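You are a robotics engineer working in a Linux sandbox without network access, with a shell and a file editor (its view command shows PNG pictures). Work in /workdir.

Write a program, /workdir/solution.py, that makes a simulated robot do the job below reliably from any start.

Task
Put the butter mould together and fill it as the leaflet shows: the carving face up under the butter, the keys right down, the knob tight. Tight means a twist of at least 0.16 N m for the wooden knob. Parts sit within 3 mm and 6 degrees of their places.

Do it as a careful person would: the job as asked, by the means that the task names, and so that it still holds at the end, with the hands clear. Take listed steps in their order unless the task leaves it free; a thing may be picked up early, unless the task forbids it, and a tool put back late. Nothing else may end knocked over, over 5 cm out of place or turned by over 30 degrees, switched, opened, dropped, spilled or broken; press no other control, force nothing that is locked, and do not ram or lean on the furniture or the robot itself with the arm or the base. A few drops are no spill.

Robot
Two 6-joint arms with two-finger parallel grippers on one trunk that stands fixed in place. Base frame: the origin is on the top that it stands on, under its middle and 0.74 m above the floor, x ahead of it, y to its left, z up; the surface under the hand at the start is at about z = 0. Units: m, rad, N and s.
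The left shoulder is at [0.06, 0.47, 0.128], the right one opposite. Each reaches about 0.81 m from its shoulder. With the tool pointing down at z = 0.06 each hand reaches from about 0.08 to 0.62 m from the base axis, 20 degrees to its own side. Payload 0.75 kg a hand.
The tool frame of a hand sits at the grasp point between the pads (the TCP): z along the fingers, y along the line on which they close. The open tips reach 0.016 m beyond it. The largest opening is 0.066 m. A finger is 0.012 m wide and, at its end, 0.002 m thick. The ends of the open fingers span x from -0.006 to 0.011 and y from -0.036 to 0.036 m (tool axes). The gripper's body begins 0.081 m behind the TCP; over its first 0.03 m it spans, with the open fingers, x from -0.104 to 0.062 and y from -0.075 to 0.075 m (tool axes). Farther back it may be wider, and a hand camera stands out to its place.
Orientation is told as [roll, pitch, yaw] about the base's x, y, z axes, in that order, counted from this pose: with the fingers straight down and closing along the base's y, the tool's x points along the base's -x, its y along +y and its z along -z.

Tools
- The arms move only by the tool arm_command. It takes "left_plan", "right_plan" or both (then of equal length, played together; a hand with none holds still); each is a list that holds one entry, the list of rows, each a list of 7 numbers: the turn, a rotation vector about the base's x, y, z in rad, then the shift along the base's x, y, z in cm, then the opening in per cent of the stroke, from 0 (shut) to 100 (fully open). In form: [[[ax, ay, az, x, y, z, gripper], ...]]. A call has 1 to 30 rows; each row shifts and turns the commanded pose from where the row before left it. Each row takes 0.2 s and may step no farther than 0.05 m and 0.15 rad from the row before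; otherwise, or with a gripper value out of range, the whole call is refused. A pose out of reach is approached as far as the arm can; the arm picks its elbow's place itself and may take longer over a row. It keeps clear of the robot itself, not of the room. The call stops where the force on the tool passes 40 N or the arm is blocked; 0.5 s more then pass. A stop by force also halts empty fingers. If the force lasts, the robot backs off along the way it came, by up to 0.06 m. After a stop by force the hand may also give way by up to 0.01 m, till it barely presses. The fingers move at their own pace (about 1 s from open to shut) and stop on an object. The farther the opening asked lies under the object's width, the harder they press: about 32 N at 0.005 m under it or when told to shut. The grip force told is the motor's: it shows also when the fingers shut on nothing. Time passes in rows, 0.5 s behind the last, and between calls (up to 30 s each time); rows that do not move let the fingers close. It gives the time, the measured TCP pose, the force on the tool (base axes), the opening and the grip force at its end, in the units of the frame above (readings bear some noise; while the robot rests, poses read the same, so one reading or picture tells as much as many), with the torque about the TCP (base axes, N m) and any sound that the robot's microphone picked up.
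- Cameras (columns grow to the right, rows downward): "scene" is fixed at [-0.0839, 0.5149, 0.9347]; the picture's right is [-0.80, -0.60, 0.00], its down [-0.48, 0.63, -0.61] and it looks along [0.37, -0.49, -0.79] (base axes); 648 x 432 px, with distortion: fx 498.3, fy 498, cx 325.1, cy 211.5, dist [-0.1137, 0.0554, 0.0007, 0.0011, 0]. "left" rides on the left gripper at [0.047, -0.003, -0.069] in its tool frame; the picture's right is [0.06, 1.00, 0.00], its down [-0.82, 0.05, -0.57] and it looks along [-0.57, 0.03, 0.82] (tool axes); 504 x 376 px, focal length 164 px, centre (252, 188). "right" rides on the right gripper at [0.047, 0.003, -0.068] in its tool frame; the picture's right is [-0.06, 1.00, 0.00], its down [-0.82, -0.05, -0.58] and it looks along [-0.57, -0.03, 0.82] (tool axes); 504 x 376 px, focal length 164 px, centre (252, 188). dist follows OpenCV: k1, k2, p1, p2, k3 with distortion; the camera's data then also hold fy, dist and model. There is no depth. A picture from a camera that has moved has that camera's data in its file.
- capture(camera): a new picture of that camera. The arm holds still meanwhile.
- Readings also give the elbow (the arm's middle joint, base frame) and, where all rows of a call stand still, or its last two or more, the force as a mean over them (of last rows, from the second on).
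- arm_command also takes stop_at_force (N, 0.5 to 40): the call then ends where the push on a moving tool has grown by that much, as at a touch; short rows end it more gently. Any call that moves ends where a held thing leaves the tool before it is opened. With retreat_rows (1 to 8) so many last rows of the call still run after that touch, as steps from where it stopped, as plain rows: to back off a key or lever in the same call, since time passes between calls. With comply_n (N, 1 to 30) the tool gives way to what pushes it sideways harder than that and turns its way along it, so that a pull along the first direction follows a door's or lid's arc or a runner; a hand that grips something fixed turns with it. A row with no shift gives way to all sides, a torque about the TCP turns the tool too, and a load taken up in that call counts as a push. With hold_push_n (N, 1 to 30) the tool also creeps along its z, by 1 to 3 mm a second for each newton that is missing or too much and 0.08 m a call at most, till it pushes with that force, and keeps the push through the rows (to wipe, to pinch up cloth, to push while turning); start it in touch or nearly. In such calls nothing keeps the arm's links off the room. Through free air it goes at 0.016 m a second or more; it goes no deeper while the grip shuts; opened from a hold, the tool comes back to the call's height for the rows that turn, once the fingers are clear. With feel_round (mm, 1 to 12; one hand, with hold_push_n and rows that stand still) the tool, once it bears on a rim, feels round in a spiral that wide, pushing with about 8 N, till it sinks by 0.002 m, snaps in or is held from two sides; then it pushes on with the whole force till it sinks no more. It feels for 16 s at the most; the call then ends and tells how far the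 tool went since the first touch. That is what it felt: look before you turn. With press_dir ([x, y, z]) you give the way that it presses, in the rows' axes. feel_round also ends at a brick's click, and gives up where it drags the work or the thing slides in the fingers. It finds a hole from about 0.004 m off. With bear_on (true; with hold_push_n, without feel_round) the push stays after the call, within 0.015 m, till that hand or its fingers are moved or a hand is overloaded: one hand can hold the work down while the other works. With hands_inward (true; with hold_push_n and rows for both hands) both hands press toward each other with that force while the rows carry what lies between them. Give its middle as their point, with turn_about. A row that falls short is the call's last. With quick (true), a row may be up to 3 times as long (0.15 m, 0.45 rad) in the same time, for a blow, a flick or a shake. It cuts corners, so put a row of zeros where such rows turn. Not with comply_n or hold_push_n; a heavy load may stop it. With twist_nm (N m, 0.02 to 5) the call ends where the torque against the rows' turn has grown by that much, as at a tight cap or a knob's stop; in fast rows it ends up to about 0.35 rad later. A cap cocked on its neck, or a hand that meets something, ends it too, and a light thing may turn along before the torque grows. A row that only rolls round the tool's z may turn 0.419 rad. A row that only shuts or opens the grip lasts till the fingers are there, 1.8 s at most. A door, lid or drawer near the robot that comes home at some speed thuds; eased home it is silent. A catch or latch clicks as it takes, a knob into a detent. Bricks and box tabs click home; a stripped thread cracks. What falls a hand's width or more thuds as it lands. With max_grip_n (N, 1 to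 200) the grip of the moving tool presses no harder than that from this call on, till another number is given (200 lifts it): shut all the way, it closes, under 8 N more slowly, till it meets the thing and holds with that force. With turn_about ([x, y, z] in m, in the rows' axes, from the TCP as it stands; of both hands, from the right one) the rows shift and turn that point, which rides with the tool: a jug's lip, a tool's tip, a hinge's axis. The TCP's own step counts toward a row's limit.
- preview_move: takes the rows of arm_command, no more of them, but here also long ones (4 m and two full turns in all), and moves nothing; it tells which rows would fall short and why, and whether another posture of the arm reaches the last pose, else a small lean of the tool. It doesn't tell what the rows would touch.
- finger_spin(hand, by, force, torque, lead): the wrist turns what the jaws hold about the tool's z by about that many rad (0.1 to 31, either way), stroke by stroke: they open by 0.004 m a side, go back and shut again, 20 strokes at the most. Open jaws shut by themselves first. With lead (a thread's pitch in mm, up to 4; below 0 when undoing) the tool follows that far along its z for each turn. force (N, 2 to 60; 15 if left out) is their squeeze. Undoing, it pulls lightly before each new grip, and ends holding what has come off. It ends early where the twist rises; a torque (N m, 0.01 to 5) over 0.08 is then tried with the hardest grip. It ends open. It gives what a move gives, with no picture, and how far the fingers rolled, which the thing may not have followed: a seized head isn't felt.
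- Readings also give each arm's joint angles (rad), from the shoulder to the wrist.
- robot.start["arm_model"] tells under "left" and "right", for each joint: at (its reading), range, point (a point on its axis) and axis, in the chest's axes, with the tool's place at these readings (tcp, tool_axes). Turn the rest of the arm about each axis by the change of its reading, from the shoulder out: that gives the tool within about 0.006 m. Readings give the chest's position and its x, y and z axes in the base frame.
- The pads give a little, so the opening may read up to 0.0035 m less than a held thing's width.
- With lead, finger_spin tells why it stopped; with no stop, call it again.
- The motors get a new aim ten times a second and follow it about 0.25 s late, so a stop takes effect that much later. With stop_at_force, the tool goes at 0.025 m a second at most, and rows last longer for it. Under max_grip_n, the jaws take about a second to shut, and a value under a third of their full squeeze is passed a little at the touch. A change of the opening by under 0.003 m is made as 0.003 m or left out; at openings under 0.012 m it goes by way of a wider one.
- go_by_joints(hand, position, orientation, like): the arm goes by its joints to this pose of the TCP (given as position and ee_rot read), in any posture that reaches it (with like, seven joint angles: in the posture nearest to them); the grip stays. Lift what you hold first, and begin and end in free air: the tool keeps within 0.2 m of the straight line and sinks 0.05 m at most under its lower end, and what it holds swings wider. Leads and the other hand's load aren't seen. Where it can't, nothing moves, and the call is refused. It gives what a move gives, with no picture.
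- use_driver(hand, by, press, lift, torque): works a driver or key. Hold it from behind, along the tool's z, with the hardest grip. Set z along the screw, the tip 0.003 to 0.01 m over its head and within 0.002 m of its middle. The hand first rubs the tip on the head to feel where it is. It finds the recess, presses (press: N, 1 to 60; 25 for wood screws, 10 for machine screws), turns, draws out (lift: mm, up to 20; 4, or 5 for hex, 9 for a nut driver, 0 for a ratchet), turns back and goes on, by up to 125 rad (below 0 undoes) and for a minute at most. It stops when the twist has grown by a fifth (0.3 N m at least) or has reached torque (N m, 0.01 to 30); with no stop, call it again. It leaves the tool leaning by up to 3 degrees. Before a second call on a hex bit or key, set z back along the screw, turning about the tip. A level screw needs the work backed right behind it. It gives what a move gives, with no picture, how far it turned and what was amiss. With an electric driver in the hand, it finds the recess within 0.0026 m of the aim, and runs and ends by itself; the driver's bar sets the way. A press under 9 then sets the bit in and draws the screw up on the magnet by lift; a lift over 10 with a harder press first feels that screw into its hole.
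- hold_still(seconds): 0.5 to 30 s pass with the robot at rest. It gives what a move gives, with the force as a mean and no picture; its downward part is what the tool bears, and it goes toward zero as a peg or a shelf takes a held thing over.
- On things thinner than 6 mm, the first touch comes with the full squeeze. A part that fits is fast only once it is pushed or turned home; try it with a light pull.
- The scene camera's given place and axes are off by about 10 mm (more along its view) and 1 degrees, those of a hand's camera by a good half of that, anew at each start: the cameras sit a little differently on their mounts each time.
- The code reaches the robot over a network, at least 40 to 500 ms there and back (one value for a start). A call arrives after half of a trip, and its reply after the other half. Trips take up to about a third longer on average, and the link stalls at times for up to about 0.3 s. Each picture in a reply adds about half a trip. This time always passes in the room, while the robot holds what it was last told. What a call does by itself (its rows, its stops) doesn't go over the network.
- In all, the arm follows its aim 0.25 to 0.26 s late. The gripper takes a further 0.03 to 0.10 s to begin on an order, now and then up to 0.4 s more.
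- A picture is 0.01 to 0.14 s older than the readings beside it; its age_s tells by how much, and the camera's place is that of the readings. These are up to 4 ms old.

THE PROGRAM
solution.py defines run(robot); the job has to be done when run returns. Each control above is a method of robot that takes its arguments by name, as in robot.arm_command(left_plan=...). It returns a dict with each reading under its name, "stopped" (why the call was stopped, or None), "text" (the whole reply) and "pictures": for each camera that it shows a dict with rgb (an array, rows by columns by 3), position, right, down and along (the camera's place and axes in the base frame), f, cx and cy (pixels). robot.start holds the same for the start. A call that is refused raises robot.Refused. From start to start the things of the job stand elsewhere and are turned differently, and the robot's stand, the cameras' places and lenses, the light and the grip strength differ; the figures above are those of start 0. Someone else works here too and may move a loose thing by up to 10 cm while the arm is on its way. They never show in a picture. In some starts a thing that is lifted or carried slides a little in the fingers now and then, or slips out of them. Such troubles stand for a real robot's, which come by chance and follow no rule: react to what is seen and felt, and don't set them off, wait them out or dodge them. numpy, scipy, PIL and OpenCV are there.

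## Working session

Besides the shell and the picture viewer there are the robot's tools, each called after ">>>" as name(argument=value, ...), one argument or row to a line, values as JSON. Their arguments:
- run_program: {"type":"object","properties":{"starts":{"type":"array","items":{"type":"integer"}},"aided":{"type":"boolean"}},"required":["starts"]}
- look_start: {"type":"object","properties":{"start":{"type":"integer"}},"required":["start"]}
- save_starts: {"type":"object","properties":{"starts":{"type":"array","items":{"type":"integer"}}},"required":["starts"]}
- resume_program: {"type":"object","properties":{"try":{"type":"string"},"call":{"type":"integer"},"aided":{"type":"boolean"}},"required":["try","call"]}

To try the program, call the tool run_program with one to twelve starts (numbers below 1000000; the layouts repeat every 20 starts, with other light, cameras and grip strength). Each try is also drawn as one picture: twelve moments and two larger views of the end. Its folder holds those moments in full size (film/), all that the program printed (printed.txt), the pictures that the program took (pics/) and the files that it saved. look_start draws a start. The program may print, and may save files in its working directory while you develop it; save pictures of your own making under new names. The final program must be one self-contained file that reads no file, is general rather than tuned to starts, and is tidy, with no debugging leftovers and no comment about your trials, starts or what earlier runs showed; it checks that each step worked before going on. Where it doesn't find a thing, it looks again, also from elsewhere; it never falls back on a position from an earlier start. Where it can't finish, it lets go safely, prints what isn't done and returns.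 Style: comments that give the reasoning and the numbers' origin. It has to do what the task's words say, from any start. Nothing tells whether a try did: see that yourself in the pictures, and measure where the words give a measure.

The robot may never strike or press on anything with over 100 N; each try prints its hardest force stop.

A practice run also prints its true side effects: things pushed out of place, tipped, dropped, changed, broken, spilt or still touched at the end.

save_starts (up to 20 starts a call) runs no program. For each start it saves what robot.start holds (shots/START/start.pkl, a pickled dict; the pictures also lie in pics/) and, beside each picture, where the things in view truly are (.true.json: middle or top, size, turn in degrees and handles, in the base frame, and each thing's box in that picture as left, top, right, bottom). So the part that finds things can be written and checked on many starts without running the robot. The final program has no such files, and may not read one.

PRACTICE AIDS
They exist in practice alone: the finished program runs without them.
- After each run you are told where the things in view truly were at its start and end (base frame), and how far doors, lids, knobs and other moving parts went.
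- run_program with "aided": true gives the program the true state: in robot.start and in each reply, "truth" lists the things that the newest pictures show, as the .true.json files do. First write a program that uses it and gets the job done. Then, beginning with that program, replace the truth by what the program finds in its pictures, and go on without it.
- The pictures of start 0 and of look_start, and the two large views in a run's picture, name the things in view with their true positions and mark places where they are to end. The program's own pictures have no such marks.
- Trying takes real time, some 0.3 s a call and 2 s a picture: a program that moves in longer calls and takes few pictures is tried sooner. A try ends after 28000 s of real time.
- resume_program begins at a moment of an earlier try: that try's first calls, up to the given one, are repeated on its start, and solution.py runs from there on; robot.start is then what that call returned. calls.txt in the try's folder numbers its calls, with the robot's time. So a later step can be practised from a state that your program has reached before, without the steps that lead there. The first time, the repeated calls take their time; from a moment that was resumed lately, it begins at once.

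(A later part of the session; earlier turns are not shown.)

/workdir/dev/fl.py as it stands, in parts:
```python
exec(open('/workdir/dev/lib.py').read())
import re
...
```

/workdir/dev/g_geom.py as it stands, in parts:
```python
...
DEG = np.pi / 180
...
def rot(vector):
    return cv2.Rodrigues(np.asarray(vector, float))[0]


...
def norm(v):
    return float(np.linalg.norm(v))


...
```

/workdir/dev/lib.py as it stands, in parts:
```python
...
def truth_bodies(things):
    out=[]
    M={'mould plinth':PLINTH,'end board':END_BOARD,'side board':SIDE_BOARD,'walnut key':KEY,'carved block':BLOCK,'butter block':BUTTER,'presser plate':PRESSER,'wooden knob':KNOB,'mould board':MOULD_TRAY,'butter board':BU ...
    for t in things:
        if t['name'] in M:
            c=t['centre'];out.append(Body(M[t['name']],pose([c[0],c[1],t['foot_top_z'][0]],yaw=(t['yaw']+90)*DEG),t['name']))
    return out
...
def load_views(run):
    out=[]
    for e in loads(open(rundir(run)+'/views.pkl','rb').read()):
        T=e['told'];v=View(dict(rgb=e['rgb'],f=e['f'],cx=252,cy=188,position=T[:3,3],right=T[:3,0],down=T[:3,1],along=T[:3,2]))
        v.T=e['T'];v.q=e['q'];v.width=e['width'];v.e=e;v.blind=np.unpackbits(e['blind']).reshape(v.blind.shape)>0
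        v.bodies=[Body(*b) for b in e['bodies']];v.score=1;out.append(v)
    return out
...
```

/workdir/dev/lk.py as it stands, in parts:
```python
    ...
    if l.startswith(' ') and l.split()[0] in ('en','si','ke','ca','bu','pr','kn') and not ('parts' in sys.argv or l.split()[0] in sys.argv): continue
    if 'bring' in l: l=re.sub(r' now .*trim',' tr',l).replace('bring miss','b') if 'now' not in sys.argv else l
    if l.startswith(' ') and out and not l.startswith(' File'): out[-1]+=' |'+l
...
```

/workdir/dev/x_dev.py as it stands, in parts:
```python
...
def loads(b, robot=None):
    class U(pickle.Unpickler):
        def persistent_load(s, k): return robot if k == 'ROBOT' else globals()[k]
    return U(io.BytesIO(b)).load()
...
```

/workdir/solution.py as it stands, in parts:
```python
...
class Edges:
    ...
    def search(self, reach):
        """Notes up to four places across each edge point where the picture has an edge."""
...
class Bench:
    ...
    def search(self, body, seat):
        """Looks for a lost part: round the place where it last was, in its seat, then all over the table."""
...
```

```bash
cd /workdir; export OMP_NUM_THREADS=1 OPENBLAS_NUM_THREADS=1; python3 dev/lk.py 057_start159 4 now | grep -v "plan " | grep -v " true " | grep -v wide | cut -c1-150 | sed -n '22,132p' | sed 's/bring miss/b/; s/| mould.*| now/now/; s/tips \[[^]]*\] \[[^]]*\]//'
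```

```text
158 b [-1.9 -0.7 -1.2] now [73.3 1.3 -0.4] [-0.1 -0.3 -3.4] trim [-1.6 -0.4 0]
159 b [-3.6 -1.6 -1.6] now [72.8 2.3 0] [-0.1 -0.2 -2.9] trim [-1.6 -0.4 0]
160 look#57 0.77 | 0.78  now [73.2 2.9 -0.8] [0 -0.1 -3.1]
161 move l off [-2.8 0.2 0.5] [0 0 -0.1] q2 0.9 tw 0.1 w 11.4
162 b [2.5 -0.7 -1] now [77.8 2 -0.5] [0.1 -0.1 -3.6] trim [-1.6 -0.4 0]
163 b [-0.1 -0.6 -0.9] now [77.8 1.9 -0.5] [0.1 -0.1 -3.6] trim [-1.6 -0.4 0]
164 b [1.8 1.3 -1.1] now [73.6 0.1 -0.5] [-0.1 -0.5 -3.8] trim [-1.7 -0.8 0]
165 b [0.9 0.5 -1] now [71.7 0.8 -0.7] [-0.2 0.1 -3.5] trim [-0.6 0 0]
166 b [-1 0 -1.3] now [71.7 1.3 -0.4] [-0.2 -0.2 -3.4] trim [-0.6 0 0]
167 b [-2.6 -0.6 -1.3] now [71.3 1.9 -0.5] [-0.2 -0.3 -3.1] trim [-0.6 0 0]
168 b [-4.2 -0.7 -1.3] now [71 2.1 -0.4] [-0.2 -0.2 -3] trim [-0.6 0 0]
169 look#58 0.60 | 0.76 
170 move l off [-4 -1.5 0.4] [-0.1 0 -0.1] q2 0.9 tw 0 w 11.4
171 b [4.2 0.9 -0.8] now [76.1 1.1 -0.7] [-0.2 0.1 -4] trim [-0.6 0 0]
172 b [1.6 0.8 -1.1] now [76.4 1.1 -0.6] [-0.2 0 -4.1] trim [-0.6 0 0]
173 b [-0.5 -0.5 -0.8] now [75.7 2.5 -0.8] [-0.1 -0.1 -3.7] trim [0.4 0.5 0]
174 b [-1.7 -0.7 -1.1] now [74.4 2.7 -0.7] [-0.3 -0.3 -3.8] trim [0.1 0.2 0]
175 b [-3.3 -0.8 -0.9] now [74.1 2.9 -0.8] [-0.2 -0.2 -3.6] trim [0.1 0.2 0]
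176 look#59 0.59 | 0.78 
177 move l off [-2.5 -0.4 0.5] [0 0 0] q2 0.9 tw 0 w 11.4
178 b [-0.1 -0.7 -1] now [80.6 3.6 -0.5] [0.1 0 -3.6] trim [0.1 0.2 0]
179 b [-0.4 0.1 -1.2] now [78.4 2.8 -0.4] [-0.1 -0.1 -3.6] trim [0.1 0.2 0]
180 b [-0.6 0.7 -1.2] now [76 2.2 -0.4] [-0.1 -0.2 -3.5] trim [-0.1 0.3 0]
181 b [-0.8 -0.7 -0.9] now [73.7 3.6 -0.7] [-0.1 -0.1 -3.4] trim [-0.5 0.7 0]
182 b [-2.7 -1.4 -1.8] now [73.5 4.3 -0.1] [-0.4 -0.3 -3.2] trim [-0.5 0.7 0]
183 b [-4.2 -2.1 -1] now [73.1 5.1 -0.7] [-0.2 -0.2 -3] trim [-0.5 0.7 0]
184 look#60 0.77 | 0.76  now [73.3 5.7 -1.1] [0 0 -3.1]
185 move l off [-2.8 -0.7 0.2] [-0.2 0.1 0] q2 0.9 tw 0.1 w 11.4
186 b [0.7 -1.1 -0.8] now [79.5 1.4 -0.8] [-0.1 -0.1 -3.7] trim [-0.5 0.7 0]
187 b [-1.9 -1 -1.1] now [79.5 1.2 -0.5] [0 -0.4 -3.6] trim [-0.5 0.7 0]
188 b [0.8 -0.8 -0.7] now [74.4 1.1 -0.8] [0 -0.3 -3.6] trim [-1.6 0.1 0]
189 b [-0.6 0.1 -0.8] now [73.1 0.1 -0.8] [-0.1 0 -3.4] trim [-1.1 -0.4 0]
190 b [-0.3 0.7 -1.3] now [71 -0.4 -0.5] [-0.3 -0.3 -3.4] trim [-1.1 -0.4 0]
191 b [0.4 0.2 -0.8] now [68.6 0.1 -0.8] [-0.1 -0.1 -3.4] trim [-1.1 -0.4 0]
192 b [-1.1 0 -0.9] now [68.3 0.3 -0.7] [-0.1 -0.1 -3.4] trim [-1.1 -0.4 0]
193 look#61 0.79 | 0.77  now [68.8 -0.4 -0.8] [0 -0.1 -3.4]
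193 entered [-1.1 -2.2 0]
194 b [2.5 0.9 -1.2] now [68.2 -1.5 -0.3] [0.1 0.3 -5.9] trim [-1.1 -2.2 0]
195 b [0.1 2 -0.9] now [69.1 -2.6 -0.4] [-0.2 -0.4 -5.2] trim [-1.1 -2.2 0]
196 b [1.3 0.7 -1.1] now [66.2 -1.3 -0.2] [-0.1 -0.1 -4.4] trim [-1.1 -1 0]
197 b [-0.3 0.6 -0.8] now [65.7 -1.2 -0.5] [-0.3 -0.3 -4] trim [-0.3 -0.6 0]
198 b [-0.3 0.8 -0.7] now [64.9 -1.4 -0.5] [-0.4 -0.6 -3.1] trim [-0.3 -0.6 0]
199 b [-1.8 0.6 -0.9] now [64.8 -1.1 -0.4] [-0.2 -0.6 -2.9] trim [-0.3 -0.6 0]
200 b [-2.2 -0.1 -1.1] now [64.4 -0.4 -0.2] [-0.2 -1 -2.1] trim [-0.3 -0.6 0]
201 look#62 0.77 | 0.79  now [66.3 -0.2 -0.8] [-0.1 -0.9 -3.1]
202 move l off [-4.4 -0.9 0.2] [0 0.1 -0.1] q2 1 tw 0.1 w 11.4
203 b [2.7 1.6 -1] now [68.2 -0.7 -0.5] [-0.1 0.1 -5.5] trim [-0.3 -0.6 0]
204 b [1.5 1.7 -0.8] now [67.8 -0.8 -0.3] [-0.4 -0.3 -4.9] trim [-0.3 -0.6 0]
205 b [0.2 0.1 -1.1] now [67.1 0.8 -0.2] [-0.2 0 -4.4] trim [0.6 0.4 0]
206 b [-0.2 0.1 -1.1] now [65.9 0.8 -0.2] [-0.3 -0.5 -3.5] trim [0.8 0.5 0]
207 b [-1.6 0.1 -0.9] now [65.8 0.9 -0.5] [-0.1 -0.5 -3.3] trim [0.8 0.5 0]
208 b [-2.7 0 -1.1] now [65.9 1 -0.4] [0 -0.8 -2.6] trim [0.8 0.5 0]
209 b [-3.6 -0.8 -1] now [65.9 1.9 -0.1] [-0.4 -0.9 -1.8] trim [0.8 0.5 0]
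210 look#63 0.74 | 0.77  now [67.1 0.3 -0.3] [-0.1 -0.7 -2.4]
211 move l off [-4.2 -1 -0.2] [0 0.1 -0.1] q2 1 tw 0 w 11.4
212 b [1.3 0.9 -1.4] now [69.4 -0.1 -0.1] [-0.2 0.3 -5.3] trim [0.8 0.5 0]
213 b [-0.8 1.3 -1.1] now [69.9 -0.5 -0.4] [-0.1 -0.2 -5] trim [0.8 0.5 0]
214 b [-1 0.5 -0.9] now [68.5 0.3 -0.1] [-0.5 -0.4 -4.1] trim [0.3 1.3 0]
215 b [-1 -0.3 -1.3] now [67 1.2 0.2] [-0.4 -0.5 -3.1] trim [-0.3 1.6 0]
216 b [-1.8 -0.7 -1.2] now [66.4 1.6 0.1] [-0.3 -0.6 -2.8] trim [-0.3 1.6 0]
217 b [-2.6 -1.5 -1.3] now [66.1 2.5 -0.1] [-0.1 -0.8 -2.2] trim [-0.3 1.6 0]
218 b [-3.4 -1.6 -1.1] now [65.6 2.6 -0.2] [-0.1 -0.7 -1.7] trim [-0.3 1.6 0]
219 look#64 0.72 | 0.76  now [67.5 0.7 -0.5] [-0.1 -0.6 -1.7]
220 move l off [-3.5 -1.4 -0.2] [0 0 0] q2 1.1 tw 0 w 11.4
221 b [1.5 0.1 -2.1] now [69.2 2.2 0.6] [-0.4 0.3 -5.2] trim [-0.3 1.6 0]
222 b [-0.2 0.1 -1.6] now [69.3 2.2 0.5] [-0.4 -0.2 -5] trim [-0.3 1.6 0]
223 b [-0.2 -0.1 -2] now [67.7 2.4 1] [-0.5 -0.5 -4.1] trim [-0.5 1.7 0]
224 b [-1 -0.5 -2.1] now [66.9 2.8 0.9] [-0.3 -0.4 -3.3] trim [-0.6 1.6 0]
225 b [-1.4 -0.6 -2.1] now [66.2 3 0.9] [-0.3 -0.5 -2.6] trim [-0.6 1.6 0]
226 b [-2.4 -0.6 -2.2] now [66 3 1.2] [-0.5 -0.8 -2.1] trim [-0.6 1.6 0]
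227 b [-3.9 -0.7 -2.4] now [65.8 3.2 1.4] [-0.5 -0.8 -2] trim [-0.6 1.6 0]
228 look#65 0.65 | 0.73  now [68 0.6 1.1] [0.3 -0.7 -1.9]
229 move l off [-5.6 -1.1 -0.4] [0 0.1 -0.3] q2 1.1 tw 0 w 11.4
230 b [1.3 0.5 -2.6] now [69 -1 1.1] [-0.6 0.1 -5.5] trim [-0.6 1.6 0]
231 b [-0.1 0.3 -1.6] now [69 -0.8 0.4] [-0.3 -0.4 -5.2] trim [-0.6 1.6 0]
232 b [-1.1 0 -2.1] now [68.2 -0.5 0.9] [-0.4 -0.3 -4.6] trim [-0.6 1.8 0]
233 b [-0.8 -0.7 -3] now [66.2 0.2 2] [-0.5 -0.9 -3.7] trim [-1.3 1.8 -0.1]
234 b [-2.1 -0.5 -2.8] now [66 0.1 1.9] [-0.6 -0.8 -3.5] trim [-1.3 1.8 -0.1]
235 b [-2.5 -0.7 -2.9] now [65.5 0.3 1.9] [-0.5 -0.7 -2.7] trim [-1.3 1.8 -0.1]
236 b [-3 -1.4 -3.3] now [64.7 1.1 2.1] [-0.4 -0.8 -2.2] trim [-1.3 1.8 -0.1]
237 look#66 0.54 | 0.72 
238 move l off [-5.4 -1.3 -0.8] [0 0.1 -0.3] q2 1.1 tw 0.1 w 11.4
239 b [4.5 4.1 -3.6] now [65.6 -1.3 2.1] [-0.9 -0.1 -6.5] trim [-1.3 1.8 -0.1]
240 b [3.1 2.4 -3.5] now [65.2 0.4 2.8] [-0.8 -0.3 -5.9] trim [-1.3 1.8 -0.1]
241 b [1.2 2.5 -3.3] now [65.2 0.3 2.9] [-1 -0.6 -5.2] trim [0.6 3.2 -1]
242 b [-0.3 2.4 -3.2] now [65.2 0.4 2.8] [-1.1 -0.7 -4.3] trim [1.3 4 -1.8]
243 b [-1.4 2.1 -3.3] now [64.9 0.7 2.8] [-1 -0.9 -3.9] trim [1.3 4 -1.8]
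244 b [-2.2 1.1 -3.6] now [64.7 1.7 2.9] [-0.8 -0.9 -3.2] trim [1.3 4 -1.8]
245 b [-3.5 0.6 -3.3] now [64.7 2.2 2.8] [-1 -1.2 -2.8] trim [1.3 4 -1.8]
246 look#67 0.53 | 0.76 
247 move l off [-6 -1.2 -0.8] [0 0.2 -0.4] q2 1.2 tw 0.1 w 11.4
248 b [-0.1 -2.5 -2.7] now [68.9 -0.2 1.2] [-0.5 0.1 -7] trim [1.3 4 -1.8]
249 b [-2 -1.9 -0.1] now [69.4 -0.9 -1] [-0.4 -0.3 -6.5] trim [1.3 4 -1.8]
250 b [-1.9 -2.2 -0.6] now [68 -0.6 -0.6] [-0.4 -0.5 -5.3] trim [0.1 2.9 -1.8]
251 b [-2.5 -1.6 0] now [66.8 -1.1 -1.2] [-0.4 -0.4 -4.7] trim [-1 1.6 -1.8]
252 b [-0.6 -1.7 -0.5] now [63.2 -1.1 -1] [-0.1 -0.5 -4.5] trim [-1 1.6 -1.8]
253 b [-1.5 -1.6 -0.3] now [62.8 -1.1 -1] [-0.2 -0.6 -4.1] trim [-1 1.6 -1.8]
254 b [-1.2 -1.7 -0.2] now [61.7 -1 -1.1] [-0.2 -0.8 -3.3] trim [-1 1.6 -1.8]
255 look#68 0.56 | 0.76 
255 entered [-1 -1.1 -1.8]
256 grip 0 -> 11.8 10.9
257 b [0.5 0.2 -3.2] now [60 -0.8 -0.8] [-0.2 -0.4 -1.6] trim [-1 0 0]
258 look#69 0.57 | 0.67 
259 b [-0.6 0.6 -2.5] now [58.6 -0.6 0.9] [-0.4 -0.9 -0.5] trim [-1 0 0]
260 b [-3.1 0.4 -2.5] now [58.1 -0.4 1] [-0.4 -0.7 -0.2] trim [-1 0 0]
261 look#70 0.71 | 0.70  now [59 1.4 1] [-0.2 -0.7 -0.8]
262 relax l [-1 -1.1 0.6]
263 grip 20 -> 19.8 0.1
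264 move l off [-1.4 1.5 -1.3] [0.4 -0.1 0.1] q2 1.2 tw 0.1 w 19.8
265 grip 0 -> 11.8 12.3
266 b [0.4 0 -5.4] now [56.6 0.2 1.4] [-0.4 -0.4 -0.8] trim [-1 0 0]
```

```bash
cd /workdir; export OMP_NUM_THREADS=1 OPENBLAS_NUM_THREADS=1; python3 dev/lk.py 057_start166 4,6 looks en | grep -v "plan " | grep -v wide | sed 's/| mould \([0-9.]*\) at/m/; s/tips //' | awk '/entered|TROUBLE|=====|true|now/' | cut -c1-200 | head -64
```

```text
137 ===== 4 side board
146 true side [262 380 75] -90 0;
148 true side [417 15 149] -86 7;
148 look#53 0.78 | 0.80 [0.9 28.8 45.4] [-5.4 0.1 -0.3] m [0.6 -0.5 0.1] | now [84.9 -2.5 96.6] [-5.1 -4.3 3.7] | en [-0.1 -0.3 0 -0.3 -0.2 0.4] | en [0.1 0.6 -0.1 0.2 -0.6 -0.1]
150 true side [416 16 79] -86 0;
150 look#54 0.81 | 0.77 [0.9 28.8 45.4] [-5.4 0.1 -0.3] m [0.5 -0.3 0.2] | now [81 0.8 26.3] [0 0 4] | en [-0.1 0 0 -0.4 -0.1 0.2] | en [-0.3 0.4 -0.2 0 -0.4 -0.3]
152 true side [416 16 60] -86 0;
152 look#55 0.78 | 0.80 [0.9 28.8 45.4] [-5.4 0.1 -0.3] m [0.4 -0.3 0] | now [81.2 0.3 7.2] [-0.1 -0.2 4.2] | en [-0.1 0 0 0.1 0 -0.1] | en [-0.4 0.5 -0.1 0.1 -0.5 -0.2]
154 true side [416 16 53] -86 0;
154 look#56 0.79 | 0.80 [0.9 28.8 45.1] [-5.8 0.1 -0.3] m [0.5 -0.5 0.1] | now [81.6 0.3 0.2] [0 -0.4 4.3] | en [-0.2 0 0 0.1 0.2 0.2] | en [-0.3 0.6 -0.2 0.4 -0.6 -0.1]
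161 true side [407 17 53] -86 1;
161 look#57 0.74 | 0.80 [0.9 28.8 45.1] [-5.8 0.1 -0.3] m [0.7 -0.6 0.1] | now [72.6 1.9 0.4] [-0.4 -0.6 4.2] | en [-0.1 0 0 -0.1 0 0] | en [-0.6 0.3 -0.1 -0.8 -0.5 -0.1]
170 true side [405 20 53] -85 0; end [332 77 49] -89 3;
170 look#58 0.67 | 0.78 [0.9 28.8 45.1] [-5.8 0.1 -0.3] m [0.2 0.4 0.8] | now [71.6 2.2 1] [-0.1 -0.8 3.8] | en [-0.4 0 0 0 -0.6 -0.1] | en [-1 0.1 0.1 -2.2 -1 -0.3]
178 look#59 0.76 | 0.79 [0.9 28.8 45.1] [-5.8 0.1 -0.3] m [-1.6 0.6 1] | now [72.3 2.1 0.3] [-0.6 -0.1 4.5] | en [-0.3 0 0 0 -0.3 0.2] | en [-0.7 0 0 -1.9 -0.5 0.1]
186 true mould [332 16 11] -89 0; end [331 75 49] -89 0;
186 look#60 0.72 | 0.77 [0.9 28.8 45.1] [-5.8 0.1 -0.3] m [-1.9 0.9 1] | now [73.3 3.3 -0.1] [-0.3 -0.5 4.2] | en [-0.2 0 0 0 -0.2 0] | en [-0.5 0.1 -0.1 -0.2 -0.8 0.3]
194 true end [332 -43 49] -89 0; carved [331 16 28] -89 0;
194 look#61 0.71 | 0.72 [0.9 28.9 45.1] [-5.8 0.1 0.1] m [-2.9 1.1 1.4] | now [73.4 -0.3 0] [-0.3 -0.7 3.3] | en [-0.3 0.1 0 -0.2 -0.3 -0.2] | en [-0.8 0.1 0 -1.4 -0.9 0.2]
202 true side [404 23 53] -84 0;
202 look#62 0.76 | 0.79 [0.9 28.9 45.1] [-5.8 0.1 0.1] m [-3.5 1.3 1.5] | now [73.3 4.6 -0.2] [-0.2 -0.5 4.3] | en [-0.1 0 0 0 -0.2 -0.1] | en [-0.6 0.3 -0.2 -0.1 -0.8 0.2]
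209 true end [329 77 49] -88 2;
209 look#63 0.72 | 0.74 [0.9 28.9 45.1] [-5.8 0.1 0.1] m [-3.8 1.3 1.5] | now [74.5 -0.6 -0.1] [-0.1 -0.4 4.1] | en [-0.2 0.1 0 -0.1 0 -0.1] | en [-0.3 0.2 -0.1 -1.7 -1.2 0.1]
217 true side [404 26 53] -84 0;
217 look#64 0.72 | 0.78 [0.9 28.9 45.1] [-5.8 0.1 0.1] m [-4 1.5 1.6] | now [73.8 6.4 -0.3] [-0.5 -0.7 4.6] | en [-0.1 0 0 0 -0.2 0] | en [-0.7 0.2 -0.1 -0.3 -0.8 0.2]
218 TROUBLE the side board does not go in
224 ===== 6 side board
227 true side [413 18 149] -85 6;
227 look#66 0.79 | 0.80 [0.9 28.9 45.1] [-5.8 0.1 0.1] m [-3.9 1.3 1.4] | now [84.5 -4.2 96.5] [-5.8 -3.8 3.9] | en [-0.1 -0.2 0 -0.3 -0.3 0] | en [0 0.4 -0.1 -0.2 -0.8 0.4]
229 true side [412 21 78] -84 1;
229 look#67 0.79 | 0.78 [0.9 28.8 44.5] [-6.2 0.1 -0.1] m [-3.9 1.5 1.6] | now [81 2.2 25.1] [0.6 -0.1 3.9] | en [-0.2 0.1 0 -0.4 -0.1 0] | en [-0.4 0.2 -0.2 0 -0.6 0.2]
231 true side [410 19 60] -84 1;
231 look#68 0.82 | 0.81 [0.9 28.8 44.5] [-6.2 0.1 -0.1] m [-3.8 1.4 1.6] | now [79.2 0.3 7.6] [-0.1 0.1 4] | en [-0.3 0.2 0 -0.2 0.1 0] | en [-0.5 0.3 -0.1 0.1 -0.6 0.2]
233 true side [411 19 53] -84 1;
233 look#69 0.80 | 0.81 [0.9 28.8 44.7] [-6.4 0.1 -0.1] m [-3.9 1.4 1.5] | now [80.2 -0.2 0] [0 0 4.2] | en [-0.1 0.1 0 -0.1 0 0] | en [-0.3 0.3 -0.2 0.1 -0.7 0.3]
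241 true mould [329 17 11] -88 0; side [400 22 53] -84 0; end [326 77 49] -88 2; carved [328 16 28] -88 0;
241 look#70 0.66 | 0.78 [0.9 28.8 44.7] [-6.4 0.1 -0.1] m [-5.2 1.8 2.1] | now [71.5 1.9 0.8] [-0.3 -0.8 3.8] | en [-0.5 0 0 -0.1 -0.6 -0.1] | en [-0.9 0 0 -1.8 -0.8 0]
249 look#71 0.78 | 0.76 [0.9 28.8 44.7] [-6.4 0.1 -0.1] m [-6.2 2.1 2.2] | now [72.6 2.6 0.2] [-0.5 -0.4 4.2] | en [-0.3 0 0 -0.1 -0.3 0] | en [-0.8 0 0 -1.9 -0.5 0.3]
258 look#72 0.77 | 0.76 [0.9 28.8 44.7] [-6.4 0.1 -0.1] m [-6.6 2.5 2.4] | now [72.2 2.2 -0.1] [-0.4 -0.5 4.3] | en [-0.3 0.1 0 -0.1 -0.2 0.1] | en [-0.7 0.1 -0.1 -1.6 -0.4 0.4]
266 true end [330 -41 49] -88 0; side [401 25 53] -83 0;
266 look#73 0.73 | 0.79 [0.9 28.8 44.7] [-6.4 0.1 -0.1] m [-6.4 2.5 2.6] | now [73.2 4.1 -0.4] [-0.2 -0.5 4.1] | en [-0.3 0 0 0.1 -0.4 0] | en [-0.5 0.2 -0.1 -0.1 -0.7 0.3]
275 true side [395 20 53] -83 0;
275 look#74 0.72 | 0.81 [0.9 28.8 44.7] [-6.4 0.1 -0.1] m [-6.5 2.4 2.6] | now [67.6 -0.6 -0.5] [0 -0.3 4.4] | en [0 0 0 -0.1 -0.1 -0.3] | en [-0.4 0.2 0 0.2 -0.4 -0.9]
275 entered [-1.4 -1.3 0]
283 true side [391 20 53] -84 0;
283 look#75 0.80 | 0.83 [1 28.9 44.7] [-6.4 0.1 -0.5] m [-6.7 2.5 2.5] | now [63.5 -0.8 -0.6] [-0.1 -0.3 3.2] | en [-0.1 0 0 -0.1 -0.2 0] | en [-0.4 0.3 0 0.1 -0.5 -1.1]
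283 entered [-1.5 -0.8 0]
286 true side [388 20 53] -85 0;
286 look#76 0.81 | 0.82 [1 28.9 43.9] [-6.9 0.1 -0.5] m [-6.4 2.5 2.5] | now [60.5 -0.8 0.1] [0.1 -0.2 2.7] | en [0 0 0 -0.3 0.1 0.2] | en [-0.4 0.3 -0.1 0.1 -0.4 -1]
293 true side [373 20 53] -87 1;
293 look#77 0.75 | 0.81 [1 28.6 43.9] [-6.9 0.1 -0.2] m [-6.9 2.6 2.5] | now [46 0.5 0.3] [-0.3 -0.6 0] | en [0 0 0 0.1 0.1 0.1] | en [-0.1 0.4 -0.1 0 -0.5 -0.2]
295 look#78 0.79 | 0.81 [1 28.6 43.8] [-7.1 0.1 -0.2] m [-7.1 2.6 2.5] | now [46.1 0.5 0.1] [-0.1 -0.2 0.1] | en [0 0 0 0.3 0.1 0.1] | en [0.1 0.4 0 0 -0.4 -0.3]
302 true side [362 19 53] -87 0;
302 look#79 0.79 | 0.81 [1 28.6 43.8] [-7.1 0.1 -0.2] m [-7.8 2.7 2.5] | now [35.5 -0.1 0.1] [-0.3 -0.1 0.4] | en [0 0 0 0.2 0 -0.1] | en [0.2 0.2 -0.2 0.1 -0.3 -0.7]
304 look#80 0.79 | 0.78 [0.9 28.6 43.5] [-7.5 0.1 0.1] m [-8.3 2.7 2.4] | now [36.2 -0.5 0.2] [0 -0.3 0.3] | en [-0.1 0 0 -0.1 -0.2 0] | en [0.2 0.2 -0.3 0.1 -0.1 -0.7]
308 look#81 0.80 | 0.77 [0.9 28.6 43.5] [-7.5 0.1 0.1] m [-8.4 2.7 2.4] | now [35.1 -0.8 0.5] [-0.6 -0.4 0.2] | en [0 0 0 0.5 0.1 0.2] | en [0.3 0.2 -0.2 0 -0.4 -0.5]
314 look#82 0.79 | 0.76 [1 30.6 44.3] [-5.1 -0.1 0.2] m [-8.3 2.7 2.5] | now [35 -0.5 0.1] [0 -0.6 0.3] | en [0 0 0 -0.1 0 -0.1] | en [0.2 0.1 -0.2 0.1 -0.6 -0.2]
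318 look#83 0.80 | 0.76 [1 30.6 44.3] [-5.1 -0.1 0.2] m [-8.3 2.7 2.5] | now [34.3 -0.8 0.1] [-0.4 -0.3 -0.1] | en [0 0 0 0 0.1 0] | en [0.1 0.1 -0.2 0.1 -0.7 -0.1]
```

```bash
cd /workdir; export OMP_NUM_THREADS=1 OPENBLAS_NUM_THREADS=1; cmp solution.py old/final_056.py && echo final-in-place; cat > dev/pk.py <<'E'
import re,glob,sys,numpy as np
np.set_printoptions(linewidth=200,suppress=True,precision=1)
num=lambda s:np.array([float(x) for x in s.split()])
P=[]
for f in sorted(glob.glob('/workdir/runs/0[45]*/log.txt')):
    run=f.split('/')[-2]
    if int(run[:3])<int(sys.argv[1]): continue
    for m in re.finditer(r'===== \d+ side board\n(.*?)(?=\n[^\n]*=====|\Z)',open(f).read(),re.S):
        L=m.group(1).split('\n');cur=[];stage=0;k=0;last=None
        for l in L:
            b=re.search(r'bring miss \[(.*?)\] now \[(.*?)\] \[(.*?)\] trim \[(.*?)\]',l)
            if b: cur.append([num(g) for g in b.groups()])
            elif 'look#' in l:
                if len(cur)>=4 and stage<2:
                    last=dict(run=run,stage=stage,k=k,side=np.sign(cur[0][1][0]),b=cur,ok=False,aside=0.9*[0,0,-1,1,-2,2,-3,3][min(k,7)],lead=np.sign(cur[0][2][2]));P.append(last);k+=1
                cur=[]
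            elif 'entered' in l and last: last['ok']=True;stage+=1;k=0
if __name__=='__main__':
  for stage in (0,1):
    for side in (1,-1):
        Q=[p for p in P if p['stage']==stage and p['side']==side]
        print('stage',stage,'side',side,'n',len(Q),'by k',[f"{sum(p['ok'] for p in Q if p['k']==k)}/{sum(p['k']==k for p in Q)}" for k in range(8)])
        for name,fn,edges in (('y at -2',lambda p:p['aside']-p['b'][2][0][1],np.arange(-2,2.1,.5)),('y at .5',lambda p:p['aside']-p['b'][3][0][1],np.arange(-2,2.1,.5)),('z at .5',lambda p:p['b'][3][1][2],np.arange(-1,1.1,.5))):
            v=np.array([fn(p) for p in Q]);ok=np.array([p['ok'] for p in Q]);i=np.digitize(v,edges)
            print('  ',name,f'<{edges[0]}..',[f'{ok[i==j].sum()}/{(i==j).sum()}' for j in range(len(edges)+1)])
        F=[p for p in Q if p['k']==0]
        for j in range(4): a=np.array([p['b'][j][0] for p in F]);print('   first peck miss at step',j,a.mean(0),a.std(0))
E
python3 dev/pk.py 44
```

```text
final-in-place
stage 0 side 1 n 142 by k ['39/63', '4/24', '9/20', '0/11', '6/11', '0/5', '2/5', '0/3']
   y at -2 <-2.0.. ['5/9', '2/4', '3/11', '10/19', '16/30', '17/31', '6/16', '1/10', '0/5', '0/7']
   y at .5 <-2.0.. ['4/7', '3/5', '6/9', '11/15', '15/30', '15/28', '6/18', '0/12', '0/6', '0/12']
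   z at .5 <-1.0.. ['4/19', '10/31', '24/44', '18/41', '4/7', '0/0']
   first peck miss at step 0 [-0.6  1.  -1.3] [0.9 0.8 0.6]
   first peck miss at step 1 [-1.3  0.2 -1.2] [0.8 0.7 0.6]
   first peck miss at step 2 [-0.4  0.  -1.3] [1.1 0.6 0.6]
   first peck miss at step 3 [-0.6 -0.1 -1.3] [0.8 0.6 0.6]
stage 0 side -1 n 62 by k ['49/53', '1/4', '1/3', '2/2', '0/0', '0/0', '0/0', '0/0']
   y at -2 <-2.0.. ['0/1', '0/0', '6/7', '20/21', '15/19', '10/10', '1/2', '1/2', '0/0', '0/0']
   y at .5 <-2.0.. ['0/1', '0/1', '3/3', '8/12', '17/19', '11/12', '9/9', '5/5', '0/0', '0/0']
   z at .5 <-1.0.. ['0/0', '1/3', '15/17', '31/34', '4/5', '2/3']
   first peck miss at step 0 [ 0.9  1.7 -1.6] [0.7 0.7 0.3]
   first peck miss at step 1 [ 2.5  1.1 -1.7] [0.9 0.7 0.4]
   first peck miss at step 2 [ 1.3  0.5 -1.7] [0.7 0.6 0.3]
   first peck miss at step 3 [ 0.7  0.1 -1.7] [0.8 0.7 0.3]
stage 1 side 1 n 116 by k ['48/60', '2/12', '2/10', '0/8', '1/8', '1/7', '1/6', '0/5']
   y at -2 <-2.0.. ['0/3', '0/4', '8/15', '17/25', '15/27', '8/15', '4/12', '2/7', '0/6', '1/2']
   y at .5 <-2.0.. ['0/3', '0/4', '4/11', '10/19', '22/29', '15/22', '1/12', '2/8', '0/5', '1/3']
   z at .5 <-1.0.. ['4/8', '6/10', '28/53', '15/37', '2/5', '0/3']
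   first peck miss at step 0 [ 2.1  0.5 -1.3] [1.3 0.9 0.6]
   first peck miss at step 1 [ 0.5  0.8 -1.2] [0.9 0.9 0.6]
   first peck miss at step 2 [ 0.1  0.4 -1.2] [0.9 0.7 0.6]
   first peck miss at step 3 [-0.4  0.2 -1.3] [0.6 0.5 0.6]
stage 1 side -1 n 55 by k ['51/53', '2/2', '0/0', '0/0', '0/0', '0/0', '0/0', '0/0']
   y at -2 <-2.0.. ['0/0', '0/0', '0/0', '9/9', '18/18', '18/20', '8/8', '0/0', '0/0', '0/0']
   y at .5 <-2.0.. ['0/0', '0/0', '0/0', '4/4', '26/27', '20/21', '3/3', '0/0', '0/0', '0/0']
   z at .5 <-1.0.. ['0/0', '4/5', '21/21', '23/24', '5/5', '0/0']
   first peck miss at step 0 [-2.1  0.3 -1.5] [1.  0.7 0.4]
   first peck miss at step 1 [-0.5  0.  -1.4] [1.  0.6 0.5]
   first peck miss at step 2 [ 0.1  0.  -1.5] [0.9 0.4 0.5]
   first peck miss at step 3 [ 0.3  0.1 -1.5] [0.8 0.3 0.5]
```

```bash
cd /workdir; export OMP_NUM_THREADS=1 OPENBLAS_NUM_THREADS=1; cat > dev/pk2.py <<'E'
import sys;sys.argv=['',sys.argv[1]];__name__='x';exec(open('/workdir/dev/pk.py').read())
lay=lambda r:(lambda s:-85 if s in(0,7,9,14,19) else 65 if s in(11,15,16) else 15)(int(r.split('start')[1].split('_')[0])%20)
seq={}
for p in P:
    if p['side']==1: seq.setdefault((lay(p['run']),p['lead'] if p['stage']==0 else None,p['run']),[])
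last=None;rows={}
for p in P:
    if p['side']!=1: continue
    if p['stage']==0 and p['k']==0: last=rows.setdefault((lay(p['run']),int(p['lead'])),[]);last.append([p['run'][1:3]+':'+p['run'].split('start')[1],0,0])
    last[-1][1+p['stage']]+=1
for k in sorted(rows): print(k,' '.join(f'{a}={b},{c}' for a,b,c in rows[k]))
for y0 in (-85,15,65):
    Q=[p for p in P if p['side']==1 and p['stage']==0 and lay(p['run'])==y0]
    v=np.array([p['aside']-p['b'][3][0][1] for p in Q]);ok=np.array([p['ok'] for p in Q]);k=np.array([p['k'] for p in Q]);i=np.digitize(v,np.arange(-2,2.1,.5))
    print(y0,'first',[f'{ok[(i==j)&(k==0)].sum()}/{((i==j)&(k==0)).sum()}' for j in range(10)],'later',[f'{ok[(i==j)&(k>0)].sum()}/{((i==j)&(k>0)).sum()}' for j in range(10)])
E
python3 dev/pk2.py 44; cat dev/x_exp.py | head -30
```

```text
(-85, -1) 44:87=1,5 52:120=5,1 54:129=5,6 55:139=1,1 55:140=1,1 55:149=1,1 57:159=5,7 57:167=1,1 57:169=1,1
(-85, 1) 49:114=1,1 52:119=3,1 54:134=3,3 55:154=5,1
(15, -1) 44:57=1,1 44:62=8,0 44:62=7,1 44:81=1,1 44:84=1,1 49:105=1,1 49:106=1,1 49:112=7,1 49:113=1,1 52:105=1,1 52:106=1,1 52:117=1,1 52:118=5,1 52:123=2,1 55:141=3,1 55:143=1,8 55:143=1,8 55:143=1,8 55:143=3,8 55:143=3,8 55:150=3,1 57:161=1,1 57:168=1,2 57:170=2,1 57:172=1,1
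(15, 1) 44:83=1,1 44:88=3,1 44:93=1,1 49:110=1,1 52:121=1,1 52:122=3,1 54:124=1,1 54:130=1,1 54:130=1,3 54:130=1,2 54:130=8,0 54:137=1,1 54:138=2,1 57:165=1,1 57:166=8,0 57:166=5,1
(65, -1) 44:91=1,1 49:111=1,1 54:135=3,1 55:151=1,1
(65, 1) 44:55=1,1 49:115=1,1 52:116=2,1 54:136=1,1 57:171=1,1
-85 first ['0/0', '0/0', '2/2', '1/1', '0/0', '2/6', '2/4', '0/0', '0/0', '0/0'] later ['1/1', '2/2', '2/2', '1/1', '0/5', '0/1', '0/2', '0/3', '0/2', '0/1']
15 first ['0/0', '0/0', '0/1', '4/6', '11/15', '9/13', '1/3', '0/3', '0/0', '0/0'] later ['3/6', '1/3', '1/3', '4/6', '2/8', '2/6', '0/5', '0/5', '0/3', '0/11']
65 first ['0/0', '0/0', '0/0', '1/1', '1/1', '2/2', '3/3', '0/1', '0/1', '0/0'] later ['0/0', '0/0', '1/1', '0/0', '1/1', '0/0', '0/1', '0/0', '0/0', '0/0']
_enter = Worker.enter
def enter(self, at, way, across, *a, **k):
    # provoke a miss first
    d = 2.7 * MM * unit(np.array([1., -1, 0])); s = self.stud; self.stud = shifted(s, d)
    self.bring(at(-5)); self.feed(at, way, np.arange(.5, 6, 1.75)); self.watch(self.hand)
    note('forced', self.takes_thread()); self.stud = s
    _enter(self, at, way, across, *a, **k)
    if CFG.get('short'): raise Stop
Worker.enter = enter
```

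```bash
cd /workdir; export OMP_NUM_THREADS=1 OPENBLAS_NUM_THREADS=1; cat > dev/bt.py <<'E'
exec(open('/workdir/dev/lib.py').read())
for d in sorted(glob.glob('/workdir/runs/05[2457]_*')):
    if not os.path.exists(d+'/views.pkl'): continue
    V=loads(open(d+'/views.pkl','rb').read());out={};pl=None;pecks=open(d+'/log.txt').read().count('] thread ')
    for e in V:
        t={x['name']:x for x in e['truth'] or []};pl=t.get('mould plinth',pl)
        if 'butter block' in t and pl and abs(t['butter block']['centre'][2]-0.053)<0.003:
            a=(pl['yaw']+90)*DEG;out.setdefault(e['label'].split()[0],[]).append(rot(-Z*a)[:2]@(np.array(t['butter block']['centre'])-pl['centre'])*1000)
    f=lambda v:f'({v[0]:+.0f},{v[1]:+.0f})'
    print(d[-12:].replace('_start',':'),'pecks',pecks,*[f'{k[:2]} {f(v[-1])}' for k,v in out.items() if k in('butter','presser','knob')], 'n',len(out.get('knob',[])), f"END {norm(out['knob'][-1]):.1f}" if 'knob' in out else '')
E
python3 dev/bt.py; python3 dev/lk.py 057_start167 12 looks kn pr | grep -v "plan " | sed 's/| mould \([0-9.]*\) at/m/; s/tips //' | cut -c1-210 | sed -n '8,46p'
```

```text
052:105 pecks 1 bu (-1,-1) pr (-1,-1) kn (+0,-1) n 55 END 1.0
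052:106 pecks 1 bu (-1,+0) pr (-1,+0) kn (-1,-1) n 28 END 1.4
052:116 pecks 1 bu (-1,+0) pr (-1,-1) kn (+0,-1) n 29 END 1.0
052:117 pecks 1 bu (+1,-2) pr (+0,-2) kn (+1,-2) n 29 END 2.2
052:118 pecks 1 bu (-1,-1) pr (-1,-1) kn (-1,-2) n 28 END 2.2
052:119 pecks 1 bu (+1,-0) pr (+1,-1) kn (+0,+0) n 20 END 0.0
052:120 pecks 1 bu (-1,+1) pr (+0,+1) kn (+1,+2) n 21 END 2.2
052:121 pecks 1 bu (+2,+0) pr (+2,+0) kn (+2,+0) n 28 END 2.0
052:122 pecks 1 bu (+0,+1) pr (+0,+0) kn (+0,-1) n 28 END 1.0
052:123 pecks 1 bu (+0,+2) pr (-1,+0) kn (+1,-1) n 29 END 1.4
054:124 pecks 2 bu (+2,-2) pr (+2,-2) kn (+2,-2) n 29 END 2.8
054:129 pecks 1 bu (+0,+0) pr (-1,-0) kn (+0,+0) n 20 END 0.0
054:130 pecks 0 n 0 
054:134 pecks 1 bu (-1,+0) pr (-1,+0) kn (+0,+0) n 20 END 0.0
054:135 pecks 1 bu (-1,+0) pr (-1,-1) kn (-2,-1) n 28 END 2.2
054:136 pecks 1 bu (-1,-1) pr (-1,-2) kn (+0,-2) n 28 END 2.0
054:137 pecks 1 bu (+0,+0) pr (+0,-1) kn (+2,-1) n 30 END 2.2
054:138 pecks 1 bu (+0,+1) pr (+0,+0) kn (+0,+0) n 28 END 0.0
055:139 pecks 4 bu (-1,-2) pr (-1,-1) kn (-1,+0) n 30 END 1.0
055:140 pecks 3 bu (-1,+1) pr (+0,+0) kn (+0,+1) n 28 END 1.0
055:141 pecks 3 bu (+0,+1) pr (+0,+0) kn (+2,-1) n 36 END 2.2
055:143 pecks 0 n 0 
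055:149 pecks 3 bu (+0,+2) pr (-1,+0) kn (+0,+1) n 28 END 1.0
055:150 pecks 3 bu (+0,+1) pr (+0,-1) kn (+0,-1) n 36 END 1.0
055:151 pecks 3 bu (-1,-1) pr (-1,-1) kn (+0,-2) n 36 END 2.0
055:154 pecks 3 bu (+0,+1) pr (+0,+0) kn (+0,+0) n 28 END 0.0
057:159 pecks 1 bu (+0,+2) pr (+0,+1) kn (+1,+2) n 20 END 2.2
057:161 pecks 1 bu (+0,+0) pr (+0,-1) kn (+1,-1) n 28 END 1.4
057:165 pecks 1 bu (-1,-1) pr (-1,-1) kn (-2,+0) n 31 END 2.0
057:166 pecks 1 bu (+0,+1) pr (+0,+1) kn (+1,-0) n 28 END 1.0
057:167 pecks 7 bu (+0,+0) pr (+0,+0) kn (+3,+2) n 32 END 3.6
057:168 pecks 1 bu (-0,-1) pr (-0,-1) kn (+0,-2) n 28 END 2.0
057:169 pecks 1 bu (+0,+0) pr (+1,+0) kn (+0,+0) n 20 END 0.0
057:170 pecks 1 bu (+0,+2) pr (+0,+1) kn (+0,+0) n 31 END 0.0
057:171 pecks 2 bu (-1,+0) pr (-1,+0) kn (+0,-2) n 30 END 2.0
057:172 pecks 1 bu (+0,-1) pr (+0,-1) kn (+1,-1) n 28 END 1.4
508 grip 0 -> 34.1 32.5
510 true wooden [395 -359 61] 143 0;
510 look#148 0.77 | 0.80 [-0.1 3.2 22.4] [-0.1 -0.1 0]
514 true wooden [335 -85 156] 77 0;
514 look#149 0.80 | 0.74 [0 -3.2 22.4] [0.1 0.1 0] m [0.3 0.6 -0.1] | now [0.4 -1.1 117.2] [-0.6 0.1 -68.3] | pr [0.4 -0.6 -1 -0.2 0.8 0.1]
516 true wooden [335 -85 162] 77 0;
516 look#150 0.80 | 0.74 [0 -3.2 22.4] [0.1 0.1 0] m [0.4 0.6 -0.1] | now [0.1 -0.8 122.5] [-0.2 0.1 -68.2] | pr [0.4 -0.7 -1 -0.2 0.7 0.1]
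518 true wooden [336 -84 143] 78 0;
518 look#151 0.79 | 0.72 [0 -3.2 22.4] [0.1 0.1 0] m [0.3 0.4 0] | now [0.8 -0.2 104] [0 0 -68.1] | pr [0.5 -0.7 -1 -0.4 0.9 0.1]
526 true wooden [337 -83 130] 78 0;
526 look#152 0.79 | 0.72 [0 -3.2 22.4] [0.1 0.1 0] m [0.2 0.5 0] | now [1.7 1.1 90.4] [0.7 -0.1 -68.1] | pr [1.8 0.6 -0.5 0 0.8 0.1]
529 true presser [337 -82 91] -90 0; wooden [333 -82 130] 140 0;
529 look#153 0.67 | 0.71 [0 -3.2 22.3] [0.1 0.1 0] m [0.2 1 -0.1] | now [-2.4 0.3 91] [0.6 0.1 -5.7] | pr [2 0.7 0.7 -0.1 0.1 -0.2]
531 thread False [0 -1.1 9.4] [('presser', [0.3, -0.1, 0.1]), ('wooden', [0.3, -0.1, 0.1])]
540 look#154 0.77 | 0.75 [0 -3.2 22.3] [0.1 0.1 0] m [0.5 1 -0.2] | now [2.1 1.5 90.2] [0.3 -0.1 -68.1] | pr [1.9 1.2 -0.2 -0.1 0.8 0.1]
543 true side [300 -82 53] -90 0; walnut [386 -141 66] -90 2; walnut [284 -141 66] 90 2; presser [334 -81 93] -90 0; wooden [335 -85 131] 140 0;
543 look#155 0.69 | 0.69 [0 -3.2 22.3] [0.1 0.1 0] m [0.4 1.6 -0.1] | now [-0.2 -2.4 91.8] [0.6 -0.1 -6] | pr [1.1 0.8 3.4 1.5 -0.1 -0.1]
545 thread False [-0.5 0.1 10.6] [('presser', [0.3, -0.1, 0.1]), ('wooden', [0.3, -0.1, 0.1])]
554 look#156 0.74 | 0.73 [0 -3.2 22.3] [0.1 0.1 0] m [0.6 1.1 -0.1] | now [0.6 1.2 90.8] [0.4 -0.1 -68] | pr [1.9 -0.4 0.3 -0.2 0.8 0.1]
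557 true side [371 -82 53] -90 0; end [336 -23 49] -90 2; butter [338 -81 52] -91 0;
557 look#157 0.74 | 0.64 [0 -3.1 22.2] [0.1 0.1 0] m [0.6 1.5 -0.1] | now [-1.1 -1.3 91.2] [0.6 -0.1 -6] | pr [2 0.9 1.1 0.3 0 -0.1]
559 thread False [-0.7 -1 10.7] [('presser', [0.3, -0.1, 0.1]), ('wooden', [0.3, -0.1, 0.1])]
568 true presser [338 -83 94] -90 0;
568 look#158 0.77 | 0.72 [0 -3.1 22.2] [0.1 0.1 0] m [0.5 1.2 -0.1] | now [2.2 0.5 88.8] [0.1 -0.1 -68] | pr [1.1 0.5 -0.8 -0.3 1.1 0]
571 true presser [335 -84 95] -93 0; wooden [335 -84 128] 140 0;
571 look#159 0.76 | 0.62 [0 -3.1 22.2] [0.1 0.1 0] m [0.3 1.4 -0.2] | now [0.2 -0.6 89.5] [0.4 0 -5.7] | pr [0.1 -0.2 1.1 0.3 0 -1.9]
573 thread False [-0.6 -0.3 8.1] [('presser', [0.3, -0.1, 0.1]), ('wooden', [0.3, -0.1, 0.1])]
582 look#160 0.75 | 0.73 [0 -3.1 22.2] [0.1 0.1 0] m [0.5 0.9 -0.1] | now [1.8 1.3 90.7] [0.3 -0.1 -68.1] | pr [1.4 -0.6 0.1 -0.1 0.1 -1.1]
585 look#161 0.73 | 0.67 [-0.1 -3.1 22.2] [0.1 0.1 0] m [0.5 1.2 -0.2] | now [-0.2 -1.9 92.6] [0.8 -0.2 -6.2] | pr [0 0.8 0 -0.3 0.1 0.6]
587 thread False [-0.6 0 9.8] [('presser', [0.3, -0.1, 0.1]), ('wooden', [0.3, -0.1, 0.1])]
596 look#162 0.77 | 0.72 [-0.1 -3.1 22.2] [0.1 0.1 0] m [0.7 1.1 -0.1] | now [2.7 1.7 90.5] [0.3 -0.1 -68.1] | pr [0.3 -0.5 0.5 -0.2 1 -0.1]
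599 look#163 0.79 | 0.66 [-0.1 -3.1 22.2] [0.1 0.1 0] m [0.5 1.4 -0.2] | now [1 -0.4 92.5] [0.8 -0.3 -5.8] | pr [0.1 0.1 0.7 0.3 0 -0.1]
601 thread False [-1.4 -0.1 9.9] [('presser', [0.3, -0.1, 0.1]), ('wooden', [0.3, -0.1, 0.1])]
610 true wooden [335 -84 128] 78 1;
610 look#164 0.79 | 0.73 [-0.1 -3.2 22.1] [0.1 0.1 0] m [0.6 1.1 -0.1] | now [0.2 -0.5 88.7] [0 -0.1 -68.3] | pr [0.5 -0.1 -0.7 0.1 0.9 -0.1]
613 look#165 0.74 | 0.67 [-0.1 -3.2 22.1] [0.1 0.1 0] m [0.3 1.3 -0.2] | now [0.5 0 88.2] [0.4 0 -5.8] | pr [0.4 0.5 0.4 -0.1 0 -1.6]
613 thread True [-0.2 0.1 6.2] [('presser', [0.3, -0.1, 0.1]), ('wooden', [0.3, -0.1, 0.1])]
613 entered [-0.6 -0.5 0]
614 relax r [-0.6 -0.3 0.5]
```

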